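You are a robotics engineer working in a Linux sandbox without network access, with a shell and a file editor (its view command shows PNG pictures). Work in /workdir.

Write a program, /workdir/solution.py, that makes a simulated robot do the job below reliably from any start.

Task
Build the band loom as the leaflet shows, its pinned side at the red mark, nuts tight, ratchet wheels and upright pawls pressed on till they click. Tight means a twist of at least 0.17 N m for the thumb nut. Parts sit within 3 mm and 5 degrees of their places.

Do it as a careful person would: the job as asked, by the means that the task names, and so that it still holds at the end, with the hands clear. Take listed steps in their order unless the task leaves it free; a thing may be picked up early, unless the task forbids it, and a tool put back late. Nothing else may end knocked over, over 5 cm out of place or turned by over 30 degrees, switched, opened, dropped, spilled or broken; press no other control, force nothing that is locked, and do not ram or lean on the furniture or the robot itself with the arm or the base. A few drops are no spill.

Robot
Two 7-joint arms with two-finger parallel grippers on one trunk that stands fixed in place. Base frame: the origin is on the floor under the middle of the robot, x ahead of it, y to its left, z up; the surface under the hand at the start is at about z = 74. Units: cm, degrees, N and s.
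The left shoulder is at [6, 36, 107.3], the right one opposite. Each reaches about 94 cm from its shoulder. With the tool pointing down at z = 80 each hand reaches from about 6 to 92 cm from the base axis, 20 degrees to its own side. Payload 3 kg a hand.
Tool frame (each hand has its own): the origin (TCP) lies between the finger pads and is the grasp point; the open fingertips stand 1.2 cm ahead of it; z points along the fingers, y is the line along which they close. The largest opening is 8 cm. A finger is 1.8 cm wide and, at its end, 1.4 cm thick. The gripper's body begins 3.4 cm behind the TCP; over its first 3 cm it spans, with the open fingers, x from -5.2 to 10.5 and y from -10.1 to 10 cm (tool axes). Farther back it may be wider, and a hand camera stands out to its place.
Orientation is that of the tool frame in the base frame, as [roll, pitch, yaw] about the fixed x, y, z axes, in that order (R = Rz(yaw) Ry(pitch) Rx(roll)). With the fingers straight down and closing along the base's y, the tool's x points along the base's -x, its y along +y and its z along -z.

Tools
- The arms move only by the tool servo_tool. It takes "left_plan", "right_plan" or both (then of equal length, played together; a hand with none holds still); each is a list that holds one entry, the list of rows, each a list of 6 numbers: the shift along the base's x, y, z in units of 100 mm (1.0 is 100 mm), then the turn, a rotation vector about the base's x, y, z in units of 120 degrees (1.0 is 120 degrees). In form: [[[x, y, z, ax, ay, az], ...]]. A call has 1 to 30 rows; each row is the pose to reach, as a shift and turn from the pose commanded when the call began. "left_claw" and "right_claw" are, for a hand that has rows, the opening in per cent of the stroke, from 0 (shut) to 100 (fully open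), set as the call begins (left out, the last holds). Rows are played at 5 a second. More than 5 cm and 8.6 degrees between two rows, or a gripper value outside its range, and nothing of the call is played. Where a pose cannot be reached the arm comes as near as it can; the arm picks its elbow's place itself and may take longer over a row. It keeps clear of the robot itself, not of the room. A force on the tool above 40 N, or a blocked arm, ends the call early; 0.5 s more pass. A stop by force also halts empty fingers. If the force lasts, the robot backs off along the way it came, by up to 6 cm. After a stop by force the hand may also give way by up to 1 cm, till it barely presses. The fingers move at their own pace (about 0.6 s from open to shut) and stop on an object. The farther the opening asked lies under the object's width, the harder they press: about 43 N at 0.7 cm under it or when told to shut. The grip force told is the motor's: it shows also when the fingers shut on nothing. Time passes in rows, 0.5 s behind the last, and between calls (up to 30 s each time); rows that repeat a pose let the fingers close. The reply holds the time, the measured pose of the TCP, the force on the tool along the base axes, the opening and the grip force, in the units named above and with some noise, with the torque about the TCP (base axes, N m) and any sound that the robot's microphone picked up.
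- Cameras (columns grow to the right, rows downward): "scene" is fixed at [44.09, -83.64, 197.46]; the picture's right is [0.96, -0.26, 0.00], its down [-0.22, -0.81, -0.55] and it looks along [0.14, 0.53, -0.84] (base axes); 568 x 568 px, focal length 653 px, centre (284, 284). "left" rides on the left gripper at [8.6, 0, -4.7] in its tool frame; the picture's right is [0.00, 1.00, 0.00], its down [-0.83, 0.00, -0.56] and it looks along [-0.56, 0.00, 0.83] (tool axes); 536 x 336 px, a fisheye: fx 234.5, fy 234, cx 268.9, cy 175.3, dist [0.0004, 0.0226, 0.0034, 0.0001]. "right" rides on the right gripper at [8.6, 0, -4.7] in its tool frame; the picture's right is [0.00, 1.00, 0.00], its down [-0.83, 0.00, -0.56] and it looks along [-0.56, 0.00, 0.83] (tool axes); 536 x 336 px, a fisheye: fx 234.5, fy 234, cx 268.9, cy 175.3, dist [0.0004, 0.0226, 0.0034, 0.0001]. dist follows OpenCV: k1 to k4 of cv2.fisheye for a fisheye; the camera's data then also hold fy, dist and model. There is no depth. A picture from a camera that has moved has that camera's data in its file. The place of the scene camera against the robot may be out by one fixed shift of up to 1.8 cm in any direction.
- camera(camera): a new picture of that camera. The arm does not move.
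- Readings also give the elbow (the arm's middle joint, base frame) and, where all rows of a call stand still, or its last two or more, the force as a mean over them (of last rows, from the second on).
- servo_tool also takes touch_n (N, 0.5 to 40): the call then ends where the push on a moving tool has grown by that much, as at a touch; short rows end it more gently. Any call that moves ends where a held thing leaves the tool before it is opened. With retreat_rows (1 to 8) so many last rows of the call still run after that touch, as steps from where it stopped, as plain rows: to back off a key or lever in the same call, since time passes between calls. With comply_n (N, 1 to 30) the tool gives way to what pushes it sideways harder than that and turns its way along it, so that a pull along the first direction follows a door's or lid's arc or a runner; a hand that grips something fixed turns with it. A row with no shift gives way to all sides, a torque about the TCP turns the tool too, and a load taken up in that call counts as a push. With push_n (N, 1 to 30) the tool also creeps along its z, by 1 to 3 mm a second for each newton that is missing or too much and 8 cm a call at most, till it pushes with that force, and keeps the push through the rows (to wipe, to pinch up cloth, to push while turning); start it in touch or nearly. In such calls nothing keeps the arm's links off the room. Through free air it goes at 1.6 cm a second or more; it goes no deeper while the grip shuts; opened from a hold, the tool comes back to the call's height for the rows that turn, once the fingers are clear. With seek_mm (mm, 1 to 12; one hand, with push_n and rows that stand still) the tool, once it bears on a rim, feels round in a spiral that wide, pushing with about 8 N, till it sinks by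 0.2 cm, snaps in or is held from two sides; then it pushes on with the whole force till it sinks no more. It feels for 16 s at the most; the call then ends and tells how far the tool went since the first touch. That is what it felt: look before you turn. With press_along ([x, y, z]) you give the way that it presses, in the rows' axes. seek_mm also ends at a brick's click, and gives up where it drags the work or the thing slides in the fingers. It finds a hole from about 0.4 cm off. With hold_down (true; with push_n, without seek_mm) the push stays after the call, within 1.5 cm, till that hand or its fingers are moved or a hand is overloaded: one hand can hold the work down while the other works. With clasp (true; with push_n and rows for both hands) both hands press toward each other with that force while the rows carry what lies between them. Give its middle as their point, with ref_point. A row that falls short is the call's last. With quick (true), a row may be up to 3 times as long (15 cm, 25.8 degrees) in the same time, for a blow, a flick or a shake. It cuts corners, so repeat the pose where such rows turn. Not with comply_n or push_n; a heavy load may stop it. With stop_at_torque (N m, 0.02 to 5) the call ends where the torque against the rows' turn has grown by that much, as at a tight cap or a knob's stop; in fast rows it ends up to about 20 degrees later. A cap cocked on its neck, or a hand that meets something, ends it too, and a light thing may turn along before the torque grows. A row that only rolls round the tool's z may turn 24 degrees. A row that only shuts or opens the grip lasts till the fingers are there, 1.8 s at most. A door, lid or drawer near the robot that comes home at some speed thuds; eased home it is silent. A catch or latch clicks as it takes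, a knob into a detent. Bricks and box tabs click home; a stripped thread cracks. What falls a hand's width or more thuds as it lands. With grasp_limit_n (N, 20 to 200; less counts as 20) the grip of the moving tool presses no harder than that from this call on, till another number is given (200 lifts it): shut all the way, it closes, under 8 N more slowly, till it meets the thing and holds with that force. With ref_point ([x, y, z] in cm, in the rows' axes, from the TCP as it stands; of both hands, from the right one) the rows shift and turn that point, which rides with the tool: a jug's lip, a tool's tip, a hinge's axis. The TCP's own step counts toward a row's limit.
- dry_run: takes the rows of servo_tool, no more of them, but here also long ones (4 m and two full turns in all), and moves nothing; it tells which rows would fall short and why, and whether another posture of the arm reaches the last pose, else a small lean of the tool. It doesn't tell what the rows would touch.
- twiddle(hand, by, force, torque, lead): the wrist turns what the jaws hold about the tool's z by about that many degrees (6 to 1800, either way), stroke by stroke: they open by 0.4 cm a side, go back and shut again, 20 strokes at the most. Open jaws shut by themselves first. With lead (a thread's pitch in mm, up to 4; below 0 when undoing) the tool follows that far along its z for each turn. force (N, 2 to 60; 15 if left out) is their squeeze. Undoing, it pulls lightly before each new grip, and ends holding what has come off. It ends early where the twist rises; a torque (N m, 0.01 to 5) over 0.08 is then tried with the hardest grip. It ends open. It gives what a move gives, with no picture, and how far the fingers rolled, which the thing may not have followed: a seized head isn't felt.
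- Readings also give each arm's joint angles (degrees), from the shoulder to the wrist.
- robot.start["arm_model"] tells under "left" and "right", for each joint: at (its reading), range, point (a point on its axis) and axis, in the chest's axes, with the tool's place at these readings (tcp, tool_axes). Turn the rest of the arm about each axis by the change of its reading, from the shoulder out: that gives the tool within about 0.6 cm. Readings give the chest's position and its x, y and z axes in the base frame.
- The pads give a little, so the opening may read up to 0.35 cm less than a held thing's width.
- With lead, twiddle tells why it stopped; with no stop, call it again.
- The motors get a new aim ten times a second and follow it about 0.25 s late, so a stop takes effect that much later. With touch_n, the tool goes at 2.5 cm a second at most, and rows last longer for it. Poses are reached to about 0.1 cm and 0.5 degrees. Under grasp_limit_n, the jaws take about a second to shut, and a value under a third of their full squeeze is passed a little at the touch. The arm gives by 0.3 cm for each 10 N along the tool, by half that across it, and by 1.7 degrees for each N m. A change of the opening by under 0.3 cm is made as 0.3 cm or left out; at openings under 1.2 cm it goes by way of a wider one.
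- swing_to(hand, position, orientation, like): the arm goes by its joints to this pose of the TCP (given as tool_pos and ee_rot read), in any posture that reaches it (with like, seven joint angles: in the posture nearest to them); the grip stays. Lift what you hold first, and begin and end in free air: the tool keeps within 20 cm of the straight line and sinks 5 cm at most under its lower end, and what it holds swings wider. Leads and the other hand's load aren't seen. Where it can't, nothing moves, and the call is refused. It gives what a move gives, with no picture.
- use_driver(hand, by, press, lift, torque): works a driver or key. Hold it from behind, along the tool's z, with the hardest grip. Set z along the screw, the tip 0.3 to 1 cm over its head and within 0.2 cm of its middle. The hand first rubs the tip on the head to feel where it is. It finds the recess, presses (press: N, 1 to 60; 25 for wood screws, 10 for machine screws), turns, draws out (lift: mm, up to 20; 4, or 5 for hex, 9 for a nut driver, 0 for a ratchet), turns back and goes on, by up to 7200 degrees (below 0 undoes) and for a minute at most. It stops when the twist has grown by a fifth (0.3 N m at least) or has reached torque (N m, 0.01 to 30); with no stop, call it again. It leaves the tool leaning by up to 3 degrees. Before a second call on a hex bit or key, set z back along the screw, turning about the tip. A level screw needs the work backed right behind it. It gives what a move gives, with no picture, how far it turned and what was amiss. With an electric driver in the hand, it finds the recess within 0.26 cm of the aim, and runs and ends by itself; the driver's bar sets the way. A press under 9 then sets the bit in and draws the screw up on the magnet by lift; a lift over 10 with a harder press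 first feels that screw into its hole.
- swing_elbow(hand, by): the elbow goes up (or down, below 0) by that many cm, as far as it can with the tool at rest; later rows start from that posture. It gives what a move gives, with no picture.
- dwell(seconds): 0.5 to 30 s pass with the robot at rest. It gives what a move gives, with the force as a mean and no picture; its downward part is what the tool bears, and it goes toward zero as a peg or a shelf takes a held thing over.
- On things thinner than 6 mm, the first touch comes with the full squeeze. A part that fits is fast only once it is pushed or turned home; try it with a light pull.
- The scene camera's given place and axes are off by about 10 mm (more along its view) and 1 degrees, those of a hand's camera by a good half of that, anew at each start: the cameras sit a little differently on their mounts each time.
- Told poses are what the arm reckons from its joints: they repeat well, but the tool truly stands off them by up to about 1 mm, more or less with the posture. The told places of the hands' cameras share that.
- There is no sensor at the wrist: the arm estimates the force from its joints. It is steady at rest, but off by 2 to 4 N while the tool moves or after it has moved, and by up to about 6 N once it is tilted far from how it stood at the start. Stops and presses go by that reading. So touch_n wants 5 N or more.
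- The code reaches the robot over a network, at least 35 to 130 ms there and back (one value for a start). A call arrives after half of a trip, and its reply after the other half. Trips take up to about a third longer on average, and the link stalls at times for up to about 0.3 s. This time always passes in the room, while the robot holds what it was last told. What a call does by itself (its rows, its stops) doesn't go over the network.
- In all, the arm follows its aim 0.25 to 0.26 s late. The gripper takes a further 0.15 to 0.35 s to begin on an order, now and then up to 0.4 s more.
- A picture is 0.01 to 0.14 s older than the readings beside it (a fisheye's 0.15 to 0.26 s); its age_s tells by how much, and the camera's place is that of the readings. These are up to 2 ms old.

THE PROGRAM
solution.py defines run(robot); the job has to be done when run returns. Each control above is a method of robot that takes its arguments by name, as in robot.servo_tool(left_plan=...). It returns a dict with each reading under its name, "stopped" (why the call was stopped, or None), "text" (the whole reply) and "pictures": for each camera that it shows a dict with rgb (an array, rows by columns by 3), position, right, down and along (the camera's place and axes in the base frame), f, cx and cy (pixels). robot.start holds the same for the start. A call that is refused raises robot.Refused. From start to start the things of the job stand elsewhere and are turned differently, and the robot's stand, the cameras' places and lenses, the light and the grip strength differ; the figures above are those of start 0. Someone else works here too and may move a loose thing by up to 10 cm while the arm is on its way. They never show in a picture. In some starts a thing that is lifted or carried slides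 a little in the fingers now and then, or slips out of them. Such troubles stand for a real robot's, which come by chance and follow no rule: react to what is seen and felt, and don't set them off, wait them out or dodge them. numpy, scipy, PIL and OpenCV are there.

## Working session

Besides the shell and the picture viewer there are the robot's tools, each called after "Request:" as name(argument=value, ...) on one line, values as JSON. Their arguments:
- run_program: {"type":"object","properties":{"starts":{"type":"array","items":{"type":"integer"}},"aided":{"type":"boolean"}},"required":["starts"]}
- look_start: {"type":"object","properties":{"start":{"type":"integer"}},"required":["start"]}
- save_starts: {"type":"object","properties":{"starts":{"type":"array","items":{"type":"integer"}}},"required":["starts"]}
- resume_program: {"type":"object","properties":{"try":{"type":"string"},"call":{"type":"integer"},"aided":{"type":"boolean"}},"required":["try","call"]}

Start 0 reads:
t: 0.0
left_tool_pos: [62.7, 20.84, 104.73]
left_ee_rot: [180.0, 0.0, -180.0]
left_force: [0.0, 0.0, 0.0]
left_wrist_torque: [0.0, 0.0, 0.0]
left_width: 8.01
left_grasp_force: 0.1
left_joint angles: [10.2, 7.9, 4.9, 112.1, -0.8, 60.0, 15.5]
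left_elbow: [18.21, 33.1, 137.5]
right_tool_pos: [55.61, -32.71, 108.12]
right_ee_rot: [180.0, 0.1, 180.0]
right_force: [0.0, 0.0, 0.0]
right_wrist_torque: [0.0, 0.0, 0.0]
right_width: 8.01
right_grasp_force: 0.1
right_joint angles: [0.0, -9.0, 3.7, 127.4, 0.6, 61.5, 3.3]
right_elbow: [9.19, -35.5, 139.81]
chest position: [0.01, -0.01, 107.32]
chest axes: [[1.0, 0.0, 0.0], [0.0, 1.0, 0.0], [0.0, 0.0, 1.0]]
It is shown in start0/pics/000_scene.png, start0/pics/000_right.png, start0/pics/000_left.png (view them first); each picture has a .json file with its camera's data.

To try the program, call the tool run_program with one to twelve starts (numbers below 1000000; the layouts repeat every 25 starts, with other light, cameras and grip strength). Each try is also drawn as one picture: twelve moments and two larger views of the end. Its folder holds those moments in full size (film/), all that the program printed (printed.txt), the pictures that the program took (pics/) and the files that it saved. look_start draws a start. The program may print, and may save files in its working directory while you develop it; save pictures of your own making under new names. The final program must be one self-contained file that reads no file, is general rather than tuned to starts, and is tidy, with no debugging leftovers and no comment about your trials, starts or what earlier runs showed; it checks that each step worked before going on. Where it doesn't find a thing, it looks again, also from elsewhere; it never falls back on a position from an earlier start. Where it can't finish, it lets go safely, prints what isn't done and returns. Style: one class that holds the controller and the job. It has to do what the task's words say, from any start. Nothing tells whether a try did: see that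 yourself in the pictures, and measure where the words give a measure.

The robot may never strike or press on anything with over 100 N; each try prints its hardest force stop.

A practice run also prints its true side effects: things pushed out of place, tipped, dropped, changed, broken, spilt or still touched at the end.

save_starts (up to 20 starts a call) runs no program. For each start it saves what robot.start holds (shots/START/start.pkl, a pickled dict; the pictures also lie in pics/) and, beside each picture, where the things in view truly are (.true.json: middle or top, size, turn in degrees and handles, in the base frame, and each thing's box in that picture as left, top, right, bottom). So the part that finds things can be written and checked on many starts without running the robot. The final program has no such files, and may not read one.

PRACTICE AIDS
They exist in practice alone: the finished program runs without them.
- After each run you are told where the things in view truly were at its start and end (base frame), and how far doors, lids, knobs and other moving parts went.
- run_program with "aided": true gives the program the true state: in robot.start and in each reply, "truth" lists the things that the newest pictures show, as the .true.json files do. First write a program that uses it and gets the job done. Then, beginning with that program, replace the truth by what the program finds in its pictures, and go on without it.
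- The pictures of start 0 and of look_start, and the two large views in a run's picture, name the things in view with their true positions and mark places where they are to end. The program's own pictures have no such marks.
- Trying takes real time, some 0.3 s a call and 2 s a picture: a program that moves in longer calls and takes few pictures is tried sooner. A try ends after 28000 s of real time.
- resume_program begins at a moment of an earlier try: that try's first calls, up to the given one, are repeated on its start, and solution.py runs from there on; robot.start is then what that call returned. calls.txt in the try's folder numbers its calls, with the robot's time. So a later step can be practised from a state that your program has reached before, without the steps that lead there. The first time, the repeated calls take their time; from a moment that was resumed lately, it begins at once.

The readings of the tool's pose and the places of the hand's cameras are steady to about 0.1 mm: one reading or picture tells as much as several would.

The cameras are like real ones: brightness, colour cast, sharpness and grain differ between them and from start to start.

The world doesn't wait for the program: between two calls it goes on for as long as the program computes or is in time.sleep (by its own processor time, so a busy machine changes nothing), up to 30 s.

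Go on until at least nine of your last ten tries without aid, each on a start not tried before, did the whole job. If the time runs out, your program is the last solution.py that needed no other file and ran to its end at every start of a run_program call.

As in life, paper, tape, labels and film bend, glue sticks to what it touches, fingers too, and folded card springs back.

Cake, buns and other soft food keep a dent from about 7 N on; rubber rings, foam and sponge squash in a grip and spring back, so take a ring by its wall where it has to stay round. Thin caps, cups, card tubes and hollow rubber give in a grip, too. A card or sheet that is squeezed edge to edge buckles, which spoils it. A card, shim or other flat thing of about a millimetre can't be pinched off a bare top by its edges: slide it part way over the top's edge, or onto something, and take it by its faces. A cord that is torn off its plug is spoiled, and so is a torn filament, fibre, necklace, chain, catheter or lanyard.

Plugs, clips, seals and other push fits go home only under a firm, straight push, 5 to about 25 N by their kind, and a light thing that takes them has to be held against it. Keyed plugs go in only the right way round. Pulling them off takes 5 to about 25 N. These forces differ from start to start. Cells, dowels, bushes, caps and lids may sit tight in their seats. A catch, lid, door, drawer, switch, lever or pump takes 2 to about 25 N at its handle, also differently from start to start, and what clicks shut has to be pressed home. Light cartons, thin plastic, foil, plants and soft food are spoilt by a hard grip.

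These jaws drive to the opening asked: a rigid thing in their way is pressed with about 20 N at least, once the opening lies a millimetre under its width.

```bash
cd /workdir; ls -laR . | head -50; cat start0/pics/*.json
```

```text
.:
total 16
drwxr-xr-x  4 agent agent 4096 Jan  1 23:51 .
drwxr-xr-x 22 root  root  4096 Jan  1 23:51 ..
drwxr-xr-x  2 agent agent 4096 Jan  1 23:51 pics
drwxr-xr-x  3 agent agent 4096 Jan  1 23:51 start0

./pics:
total 8
drwxr-xr-x 2 agent agent 4096 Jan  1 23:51 .
drwxr-xr-x 4 agent agent 4096 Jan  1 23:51 ..

./start0:
total 12
drwxr-xr-x 3 agent agent 4096 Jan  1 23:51 .
drwxr-xr-x 4 agent agent 4096 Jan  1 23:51 ..
drwxr-xr-x 2 agent agent 4096 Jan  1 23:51 pics

./start0/pics:
total 1036
drwxr-xr-x 2 agent agent   4096 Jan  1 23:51 .
drwxr-xr-x 3 agent agent   4096 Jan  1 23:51 ..
-rw-r--r-- 1 agent agent    267 Jan  1  1970 000_left.json
-rw-r--r-- 1 agent agent 279246 Jan  1  1970 000_left.png
-rw-r--r-- 1 agent agent    270 Jan  1  1970 000_right.json
-rw-r--r-- 1 agent agent 272270 Jan  1  1970 000_right.png
-rw-r--r-- 1 agent agent    196 Jan  1  1970 000_scene.json
-rw-r--r-- 1 agent agent 479994 Jan  1  1970 000_scene.png
{"position": [54.13, 20.91, 109.47], "right": [-0.001, 1.0, -0.0004], "down": [0.8271, 0.001, 0.5622], "along": [0.5622, 0.0002, -0.8271], "f": 234.5, "cx": 268.9, "cy": 175.3, "fy": 234.0, "dist": [0.0004, 0.0226, 0.0034, 0.0001], "model": "fisheye", "age_s": 0.218}{"position": [47.02, -32.79, 112.71], "right": [-0.0014, 1.0, -0.0004], "down": [0.8257, 0.0014, 0.5641], "along": [0.5641, 0.0005, -0.8258], "f": 234.5, "cx": 268.9, "cy": 175.3, "fy": 234.0, "dist": [0.0004, 0.0226, 0.0034, 0.0001], "model": "fisheye", "age_s": 0.236}{"position": [44.09, -83.64, 197.46], "right": [0.9646, -0.2638, 0.0], "down": [-0.2205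, -0.8064, -0.5487], "along": [0.1447, 0.5293, -0.836], "f": 653.1, "cx": 284.0, "cy": 284.0, "age_s": 0.072}
```

View /workdir/start0/pics/000_scene.png

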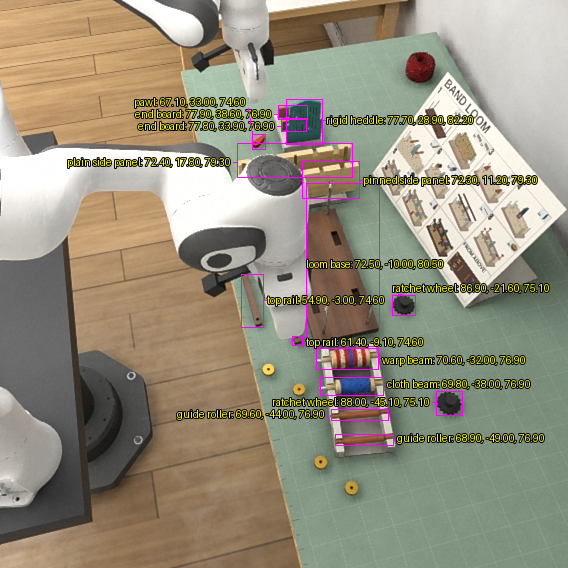

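View /workdir/start0/pics/000_right.png

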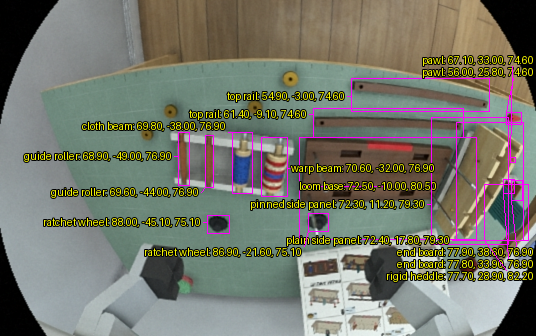

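View /workdir/start0/pics/000_left.png

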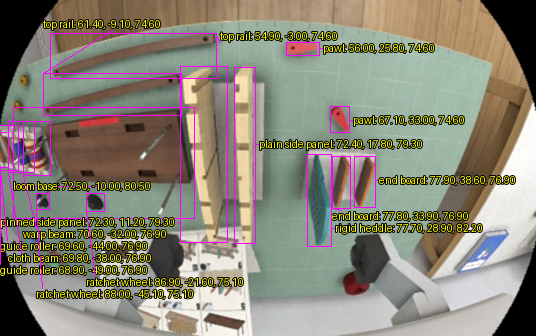

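Request:
save_starts(starts=[0,1,2,3,4,5,6,7,8,9,10,11])

```text
shots/0: start.pkl, pics/000_scene.true.json, pics/000_right.true.json, pics/000_left.true.json
shots/1: start.pkl, pics/000_scene.true.json, pics/000_right.true.json, pics/000_left.true.json
shots/2: start.pkl, pics/000_scene.true.json, pics/000_right.true.json, pics/000_left.true.json
shots/3: start.pkl, pics/000_scene.true.json, pics/000_right.true.json, pics/000_left.true.json
shots/4: start.pkl, pics/000_scene.true.json, pics/000_right.true.json, pics/000_left.true.json
shots/5: start.pkl, pics/000_scene.true.json, pics/000_right.true.json, pics/000_left.true.json
shots/6: start.pkl, pics/000_scene.true.json, pics/000_right.true.json, pics/000_left.true.json
shots/7: start.pkl, pics/000_scene.true.json, pics/000_right.true.json, pics/000_left.true.json
shots/8: start.pkl, pics/000_scene.true.json, pics/000_right.true.json, pics/000_left.true.json
shots/9: start.pkl, pics/000_scene.true.json, pics/000_right.true.json, pics/000_left.true.json
shots/10: start.pkl, pics/000_scene.true.json, pics/000_right.true.json, pics/000_left.true.json
shots/11: start.pkl, pics/000_scene.true.json, pics/000_right.true.json, pics/000_left.true.json
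```

```bash
cd /workdir; ls -R shots | head -40; nproc; free -g; python3 -c "import cv2, scipy, numpy; print(cv2.__version__, scipy.__version__, numpy.__version__)"; pip list 2>/dev/null
```

```text
shots:
0
1
10
11
2
3
4
5
6
7
8
9

shots/0:
pics
start.pkl

shots/0/pics:
000_left.json
000_left.png
000_left.true.json
000_right.json
000_right.png
000_right.true.json
000_scene.json
000_scene.png
000_scene.true.json

shots/1:
pics
start.pkl

shots/1/pics:
000_left.json
000_left.png
000_left.true.json
000_right.json
000_right.png
000_right.true.json
2
               total        used        free      shared  buff/cache   available
Mem:               3           0           3           0           0           3
Swap:              0           0           0
4.12.0 1.16.1 2.3.5
```

```bash
cd /workdir; cat shots/0/pics/000_scene.true.json; echo; cat shots/0/pics/000_left.true.json; echo; cat shots/0/pics/000_right.true.json; python3 -c "
import pickle
s=pickle.load(open('shots/0/start.pkl','rb'))
for k,v in s.items():
    if k=='pictures':
        for c,p in v.items(): print(c,{a:(b if a!='rgb' else b.shape) for a,b in p.items()})
    else: print(k,v)
"
```

```text
{"time_s": 0.0, "things": [{"name": "loom base", "centre": [72.5, -10.0, 80.5], "size": [33.0, 14.0, 13.0], "yaw": -90.0, "tilt": 0, "foot_top_z": [74.0, 87.0], "box": [306, 183, 379, 346]}, {"name": "pinned side panel", "centre": [72.3, 11.2, 79.3], "size": [27.0, 9.9, 2.6], "yaw": -1.0, "tilt": 90, "foot_top_z": [74.4, 84.3], "box": [302, 161, 359, 198]}, {"name": "plain side panel", "centre": [72.4, 17.8, 79.3], "size": [27.0, 1.5, 9.9], "yaw": 179.0, "tilt": 0, "foot_top_z": [74.4, 84.3], "box": [237, 143, 352, 177]}, {"name": "end board", "centre": [77.9, 38.6, 76.9], "size": [0.8, 8.9, 5.0], "yaw": -91.0, "tilt":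 0, "foot_top_z": [74.4, 79.4], "box": [278, 105, 307, 119]}, {"name": "end board", "centre": [77.8, 33.9, 76.9], "size": [0.8, 8.9, 5.0], "yaw": -91.0, "tilt": 0, "foot_top_z": [74.4, 79.4], "box": [281, 118, 306, 131]}, {"name": "rigid heddle", "centre": [77.7, 28.9, 82.2], "size": [0.6, 8.9, 15.6], "yaw": -91.0, "tilt": 2, "foot_top_z": [74.4, 90.0], "box": [286, 99, 322, 144]}, {"name": "warp beam", "centre": [70.6, -32.0, 76.9], "size": [3.8, 3.8, 12.5], "yaw": -98.0, "tilt": 90, "foot_top_z": [74.7, 79.1], "box": [316, 348, 378, 369]}, {"name": "guide roller", "centre": [69.6, -44.0, 76.9], "size": [1.4, 1.4, 11.0], "yaw": -98.0, "tilt": 90, "foot_top_z": [76.1, 77.7], "box": [331, 409, 388, 420]}, {"name": "top rail", "centre": [54.9, -3.0, 74.6], "size": [32.4, 1.5, 1.2], "yaw": -89.0, "tilt": 0, "foot_top_z": [74.0, 75.2], "box": [241, 274, 263, 327]}, {"name": "cloth beam", "centre": [69.8, -38.0, 76.9], "size": [3.0, 3.0, 12.5], "yaw": -98.0, "tilt": 90, "foot_top_z": [75.1, 78.7], "box": [320, 377, 383, 395]}, {"name": "guide roller", "centre": [68.9, -49.0, 76.9], "size": [1.4, 1.4, 11.0], "yaw": -98.0, "tilt": 90, "foot_top_z": [76.1, 77.7], "box": [335, 434, 393, 445]}, {"name": "top rail", "centre": [61.4, -9.1, 74.6], "size": [32.4, 1.5, 1.2], "yaw": -86.0, "tilt": 0, "foot_top_z": [74.0, 75.2], "box": [292, 336, 302, 345]}, {"name": "ratchet wheel", "centre": [86.9, -21.6, 75.1], "size": [4.8, 4.8, 2.3], "yaw": -8.0, "tilt": 0, "foot_top_z": [74.0, 76.3], "box": [392, 295, 415, 315]}, {"name": "pawl", "centre": [56.0, 25.8, 74.6], "size": [1.8, 4.5, 1.2], "yaw": 6.0, "tilt": 0, "foot_top_z": [74.0, 75.2]}, {"name": "ratchet wheel", "centre": [88.0, -45.1, 75.1], "size": [4.8, 4.8, 2.3], "yaw": -48.0, "tilt": 0, "foot_top_z": [74.0, 76.3], "box": [436, 391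, 462, 415]}, {"name": "pawl", "centre": [67.1, 33.0, 74.6], "size": [1.8, 4.5, 1.2], "yaw": -54.0, "tilt": 0, "foot_top_z": [74.0, 75.2], "box": [252, 134, 265, 149]}]}
{"time_s": 0.0, "things": [{"name": "loom base", "centre": [72.5, -10.0, 80.5], "size": [33.0, 14.0, 13.0], "yaw": -90.0, "tilt": 0, "foot_top_z": [74.0, 87.0], "box": [13, 107, 194, 218]}, {"name": "pinned side panel", "centre": [72.3, 11.2, 79.3], "size": [27.0, 9.9, 2.6], "yaw": -1.0, "tilt": 90, "foot_top_z": [74.4, 84.3], "box": [180, 66, 227, 242]}, {"name": "plain side panel", "centre": [72.4, 17.8, 79.3], "size": [27.0, 1.5, 9.9], "yaw": 179.0, "tilt": 0, "foot_top_z": [74.4, 84.3], "box": [234, 67, 255, 243]}, {"name": "end board", "centre": [77.9, 38.6, 76.9], "size": [0.8, 8.9, 5.0], "yaw": -91.0, "tilt": 0, "foot_top_z": [74.4, 79.4], "box": [354, 156, 375, 207]}, {"name": "end board", "centre": [77.8, 33.9, 76.9], "size": [0.8, 8.9, 5.0], "yaw": -91.0, "tilt": 0, "foot_top_z": [74.4, 79.4], "box": [332, 156, 350, 208]}, {"name": "rigid heddle", "centre": [77.7, 28.9, 82.2], "size": [0.6, 8.9, 15.6], "yaw": -91.0, "tilt": 2, "foot_top_z": [74.4, 90.0], "box": [307, 154, 331, 246]}, {"name": "warp beam", "centre": [70.6, -32.0, 76.9], "size": [3.8, 3.8, 12.5], "yaw": -98.0, "tilt": 90, "foot_top_z": [74.7, 79.1], "box": [23, 121, 50, 175]}, {"name": "guide roller", "centre": [69.6, -44.0, 76.9], "size": [1.4, 1.4, 11.0], "yaw": -98.0, "tilt": 90, "foot_top_z": [76.1, 77.7], "box": [-3, 125, 18, 170]}, {"name": "top rail", "centre": [54.9, -3.0, 74.6], "size": [32.4, 1.5, 1.2], "yaw": -89.0, "tilt": 0, "foot_top_z": [74.0, 75.2], "box": [50, 33, 216, 78]}, {"name": "cloth beam", "centre": [69.8, -38.0, 76.9], "size": [3.0, 3.0, 12.5], "yaw": -98.0, "tilt": 90, "foot_top_z": [75.1, 78.7], "box":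 [8, 121, 34, 172]}, {"name": "guide roller", "centre": [68.9, -49.0, 76.9], "size": [1.4, 1.4, 11.0], "yaw": -98.0, "tilt": 90, "foot_top_z": [76.1, 77.7], "box": [-9, 132, 8, 167]}, {"name": "top rail", "centre": [61.4, -9.1, 74.6], "size": [32.4, 1.5, 1.2], "yaw": -86.0, "tilt": 0, "foot_top_z": [74.0, 75.2], "box": [43, 73, 181, 115]}, {"name": "ratchet wheel", "centre": [86.9, -21.6, 75.1], "size": [4.8, 4.8, 2.3], "yaw": -8.0, "tilt": 0, "foot_top_z": [74.0, 76.3], "box": [86, 193, 104, 211]}, {"name": "pawl", "centre": [56.0, 25.8, 74.6], "size": [1.8, 4.5, 1.2], "yaw": 6.0, "tilt": 0, "foot_top_z": [74.0, 75.2], "box": [286, 42, 319, 55]}, {"name": "ratchet wheel", "centre": [88.0, -45.1, 75.1], "size": [4.8, 4.8, 2.3], "yaw": -48.0, "tilt": 0, "foot_top_z": [74.0, 76.3], "box": [36, 193, 49, 209]}, {"name": "pawl", "centre": [67.1, 33.0, 74.6], "size": [1.8, 4.5, 1.2], "yaw": -54.0, "tilt": 0, "foot_top_z": [74.0, 75.2], "box": [330, 106, 349, 132]}]}
{"time_s": 0.0, "things": [{"name": "loom base", "centre": [72.5, -10.0, 80.5], "size": [33.0, 14.0, 13.0], "yaw": -90.0, "tilt": 0, "foot_top_z": [74.0, 87.0], "box": [299, 137, 476, 239]}, {"name": "pinned side panel", "centre": [72.3, 11.2, 79.3], "size": [27.0, 9.9, 2.6], "yaw": -1.0, "tilt": 90, "foot_top_z": [74.4, 84.3], "box": [431, 117, 508, 244]}, {"name": "plain side panel", "centre": [72.4, 17.8, 79.3], "size": [27.0, 1.5, 9.9], "yaw": 179.0, "tilt": 0, "foot_top_z": [74.4, 84.3], "box": [456, 122, 523, 240]}, {"name": "end board", "centre": [77.9, 38.6, 76.9], "size": [0.8, 8.9, 5.0], "yaw": -91.0, "tilt": 0, "foot_top_z": [74.4, 79.4], "box": [511, 180, 522, 200]}, {"name": "end board", "centre": [77.8, 33.9, 76.9], "size": [0.8, 8.9, 5.0], "yaw": -91.0, "tilt": 0, "foot_top_z": [74.4, 79.4], "box": [503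, 179, 514, 193]}, {"name": "rigid heddle", "centre": [77.7, 28.9, 82.2], "size": [0.6, 8.9, 15.6], "yaw": -91.0, "tilt": 2, "foot_top_z": [74.4, 90.0], "box": [484, 184, 528, 240]}, {"name": "warp beam", "centre": [70.6, -32.0, 76.9], "size": [3.8, 3.8, 12.5], "yaw": -98.0, "tilt": 90, "foot_top_z": [74.7, 79.1], "box": [261, 137, 287, 196]}, {"name": "guide roller", "centre": [69.6, -44.0, 76.9], "size": [1.4, 1.4, 11.0], "yaw": -98.0, "tilt": 90, "foot_top_z": [76.1, 77.7], "box": [205, 135, 213, 187]}, {"name": "top rail", "centre": [54.9, -3.0, 74.6], "size": [32.4, 1.5, 1.2], "yaw": -89.0, "tilt": 0, "foot_top_z": [74.0, 75.2], "box": [351, 78, 489, 111]}, {"name": "cloth beam", "centre": [69.8, -38.0, 76.9], "size": [3.0, 3.0, 12.5], "yaw": -98.0, "tilt": 90, "foot_top_z": [75.1, 78.7], "box": [232, 132, 252, 193]}, {"name": "guide roller", "centre": [68.9, -49.0, 76.9], "size": [1.4, 1.4, 11.0], "yaw": -98.0, "tilt": 90, "foot_top_z": [76.1, 77.7], "box": [178, 132, 189, 185]}, {"name": "top rail", "centre": [61.4, -9.1, 74.6], "size": [32.4, 1.5, 1.2], "yaw": -86.0, "tilt": 0, "foot_top_z": [74.0, 75.2], "box": [313, 108, 463, 137]}, {"name": "ratchet wheel", "centre": [86.9, -21.6, 75.1], "size": [4.8, 4.8, 2.3], "yaw": -8.0, "tilt": 0, "foot_top_z": [74.0, 76.3], "box": [308, 213, 328, 231]}, {"name": "pawl", "centre": [56.0, 25.8, 74.6], "size": [1.8, 4.5, 1.2], "yaw": 6.0, "tilt": 0, "foot_top_z": [74.0, 75.2], "box": [506, 112, 521, 124]}, {"name": "ratchet wheel", "centre": [88.0, -45.1, 75.1], "size": [4.8, 4.8, 2.3], "yaw": -48.0, "tilt": 0, "foot_top_z": [74.0, 76.3], "box": [207, 215, 229, 233]}, {"name": "pawl", "centre": [67.1, 33.0, 74.6], "size": [1.8, 4.5, 1.2], "yaw": -54.0, "tilt": 0, "foot_top_z": [74.0, 75.2], "box": [510, 157, 515, 162]}]}stopped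 None
text t: 0.0
left_tool_pos: [62.7, 20.84, 104.73]
left_ee_rot: [180.0, 0.0, -180.0]
left_force: [0.0, 0.0, 0.0]
left_wrist_torque: [0.0, 0.0, 0.0]
left_width: 8.01
left_grasp_force: 0.1
left_joint angles: [10.2, 7.9, 4.9, 112.1, -0.8, 60.0, 15.5]
left_elbow: [18.21, 33.1, 137.5]
right_tool_pos: [55.61, -32.71, 108.12]
right_ee_rot: [180.0, 0.1, 180.0]
right_force: [0.0, 0.0, 0.0]
right_wrist_torque: [0.0, 0.0, 0.0]
right_width: 8.01
right_grasp_force: 0.1
right_joint angles: [0.0, -9.0, 3.7, 127.4, 0.6, 61.5, 3.3]
right_elbow: [9.19, -35.5, 139.81]
chest position: [0.01, -0.01, 107.32]
chest axes: [[1.0, 0.0, 0.0], [0.0, 1.0, 0.0], [0.0, 0.0, 1.0]]
t 0.0
left_tool_pos [62.7, 20.84, 104.73]
left_ee_rot [180.0, 0.0, -180.0]
left_force [0.0, 0.0, 0.0]
left_wrist_torque [0.0, 0.0, 0.0]
left_width 8.01
left_grasp_force 0.1
left_joint angles [10.2, 7.9, 4.9, 112.1, -0.8, 60.0, 15.5]
left_elbow [18.21, 33.1, 137.5]
right_tool_pos [55.61, -32.71, 108.12]
right_ee_rot [180.0, 0.1, 180.0]
right_force [0.0, 0.0, 0.0]
right_wrist_torque [0.0, 0.0, 0.0]
right_width 8.01
right_grasp_force 0.1
right_joint angles [0.0, -9.0, 3.7, 127.4, 0.6, 61.5, 3.3]
right_elbow [9.19, -35.5, 139.81]
chest position [0.01, -0.01, 107.32]
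chest axes [[1.0, 0.0, 0.0], [0.0, 1.0, 0.0], [0.0, 0.0, 1.0]]
scene {'position': array([ 44.09, -83.64, 197.46]), 'right': array([ 0.9646, -0.2638,  0.    ]), 'down': array([-0.2205, -0.8064, -0.5487]), 'along': array([ 0.1447,  0.5293, -0.836 ]), 'f': 653.1, 'cx': 284.0, 'cy': 284.0, 'age_s': 0.072, 'rgb': (568, 568, 3)}
right {'position': array([ 47.02, -32.79, 112.71]), 'right': array([-1.4e-03,  1.0e+00, -4.0e-04]), 'down': array([0.8257, 0.0014, 0.5641]), 'along': array([ 5.641e-01,  5.000e-04, -8.258e-01]), 'f': 234.5, 'cx': 268.9, 'cy': 175.3, 'fy': 234.0, 'dist': array([0.0004, 0.0226, 0.0034, 0.0001]), 'model': 'fisheye', 'age_s': 0.236, 'rgb': (336, 536, 3)}
left {'position': array([ 54.13,  20.91, 109.47]), 'right': array([-1.e-03,  1.e+00, -4.e-04]), 'down': array([0.8271, 0.001 , 0.5622]), 'along': array([ 5.622e-01,  2.000e-04, -8.271e-01]), 'f': 234.5, 'cx': 268.9, 'cy': 175.3, 'fy': 234.0, 'dist': array([0.0004, 0.0226, 0.0034, 0.0001]), 'model': 'fisheye', 'age_s': 0.218, 'rgb': (336, 536, 3)}
arm_model {'left': {'at': [10.22, 7.92, 4.92, 112.09, -0.75, 60.03, 15.49], 'range': [[-164.0, 164.0], [-99.0, 99.0], [-164.0, 164.0], [6.0, 174.0], [-164.0, 164.0], [-33.0, 179.0], [-209.0, 119.0]], 'point': [[6.0, 36.0, 0.0], [6.0, 36.0, 0.0], [10.29, 35.23, 31.3], [18.17, 33.09, 30.17], [54.23, 23.21, 18.12], [54.23, 23.21, 18.12], [62.71, 20.86, 7.42]], 'axis': [[0.0, 0.0, -1.0], [0.1775, 0.9841, 0.0], [-0.1356, 0.0245, -0.9905], [0.2605, 0.9654, -0.0118], [-0.8347, 0.2313, 0.4997], [0.2668, 0.9637, -0.0004], [0.0002, 0.0004, 1.0]], 'slides': [False, False, False, False, False, False, False], 'tcp': [62.7, 20.85, -2.58], 'tool_axes': [[-1.0, -0.0003, 0.0002], [-0.0003, 1.0, -0.0004], [-0.0002, -0.0004, -1.0]]}, 'right': {'at': [-0.01, -9.05, 3.65, 127.42, 0.62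, 61.5, 3.26], 'range': [[-164.0, 164.0], [-99.0, 99.0], [-164.0, 164.0], [6.0, 174.0], [-164.0, 164.0], [-33.0, 179.0], [-209.0, 119.0]], 'point': [[6.0, -36.0, 0.0], [6.0, -36.0, 0.0], [1.03, -36.0, 31.21], [9.16, -35.48, 32.5], [46.8, -33.22, 21.5], [46.8, -33.22, 21.5], [55.6, -32.72, 10.82]], 'axis': [[0.0, 0.0, 1.0], [0.0002, 1.0, 0.0], [-0.1573, 0.0, 0.9876], [-0.0627, 0.998, -0.01], [0.8783, 0.0504, -0.4754], [-0.0575, 0.9983, -0.0004], [0.0019, -0.0003, -1.0]], 'slides': [False, False, False, False, False, False, False], 'tcp': [55.62, -32.72, 0.82], 'tool_axes': [[-1.0, -0.0006, -0.0019], [-0.0006, 1.0, -0.0003], [0.0019, -0.0003, -1.0]]}}
```

View /workdir/shots/0/pics/000_scene.png

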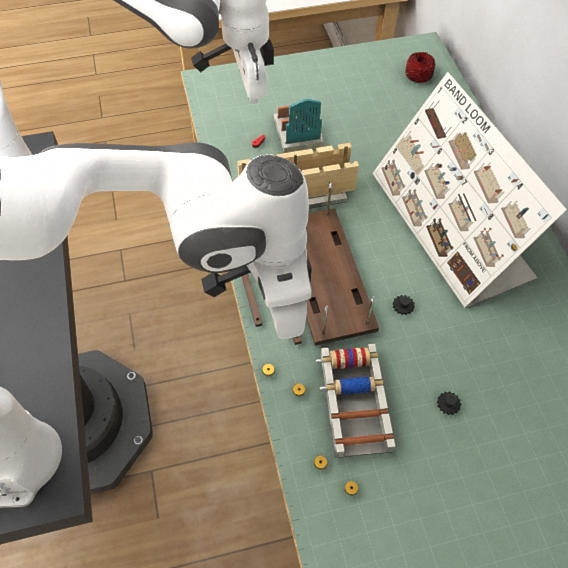

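```bash
cd /workdir; mkdir -p v; cat > mont.py <<'E'
import sys, cv2, numpy as np
def mont(files, out, cols=3, scale=1.0, labels=None):
    ims=[cv2.imread(f) if isinstance(f,str) else f for f in files]
    ims=[cv2.resize(i,None,fx=scale,fy=scale,interpolation=cv2.INTER_CUBIC if scale>1 else cv2.INTER_AREA) for i in ims]
    h=max(i.shape[0] for i in ims); w=max(i.shape[1] for i in ims)
    rows=(len(ims)+cols-1)//cols
    M=np.zeros((rows*h,cols*w,3),np.uint8)
    for k,i in enumerate(ims):
        r,c=divmod(k,cols); M[r*h:r*h+i.shape[0],c*w:c*w+i.shape[1]]=i
        lab=labels[k] if labels else (files[k][-28:] if isinstance(files[k],str) else str(k))
        cv2.putText(M,lab,(c*w+3,r*h+12),0,0.4,(0,255,255),1)
    cv2.imwrite(out,M)
if __name__=='__main__':
    mont(sys.argv[4:],sys.argv[1],int(sys.argv[2]),float(sys.argv[3]))
E
python3 mont.py v/m.png 3 1 shots/{1,2,3,4,5,6}/pics/000_scene.png; python3 mont.py v/m2.png 3 1 shots/{7,8,9,10,11}/pics/000_scene.png
```

```text
(no output)
```

View /workdir/v/m.png

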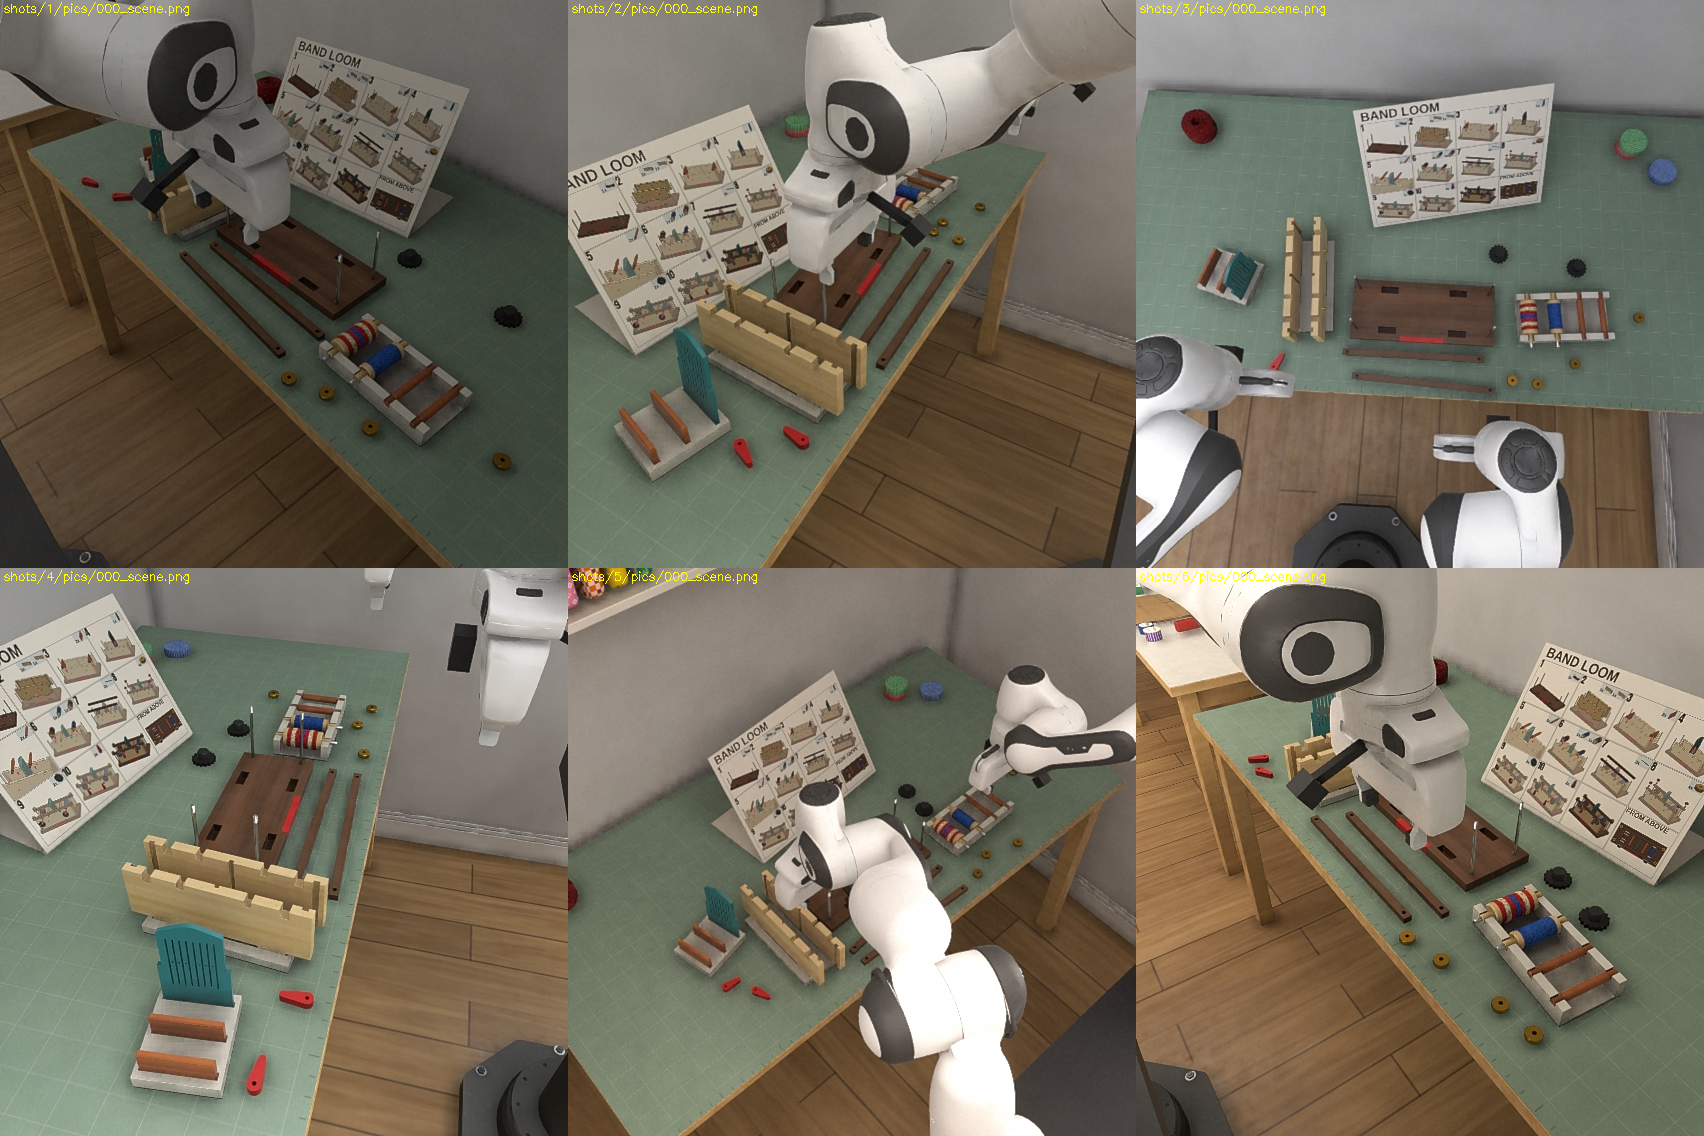

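Request:
save_starts(starts=[12,13,14,15,16,17,18,19,20,21,22,23,24])

```text
shots/12: start.pkl, pics/000_scene.true.json, pics/000_right.true.json, pics/000_left.true.json
shots/13: start.pkl, pics/000_scene.true.json, pics/000_right.true.json, pics/000_left.true.json
shots/14: start.pkl, pics/000_scene.true.json, pics/000_right.true.json, pics/000_left.true.json
shots/15: start.pkl, pics/000_scene.true.json, pics/000_right.true.json, pics/000_left.true.json
shots/16: start.pkl, pics/000_scene.true.json, pics/000_right.true.json, pics/000_left.true.json
shots/17: start.pkl, pics/000_scene.true.json, pics/000_right.true.json, pics/000_left.true.json
shots/18: start.pkl, pics/000_scene.true.json, pics/000_right.true.json, pics/000_left.true.json
shots/19: start.pkl, pics/000_scene.true.json, pics/000_right.true.json, pics/000_left.true.json
shots/20: start.pkl, pics/000_scene.true.json, pics/000_right.true.json, pics/000_left.true.json
shots/21: start.pkl, pics/000_scene.true.json, pics/000_right.true.json, pics/000_left.true.json
shots/22: start.pkl, pics/000_scene.true.json, pics/000_right.true.json, pics/000_left.true.json
shots/23: start.pkl, pics/000_scene.true.json, pics/000_right.true.json, pics/000_left.true.json
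shots/24: start.pkl, pics/000_scene.true.json, pics/000_right.true.json, pics/000_left.true.json
```

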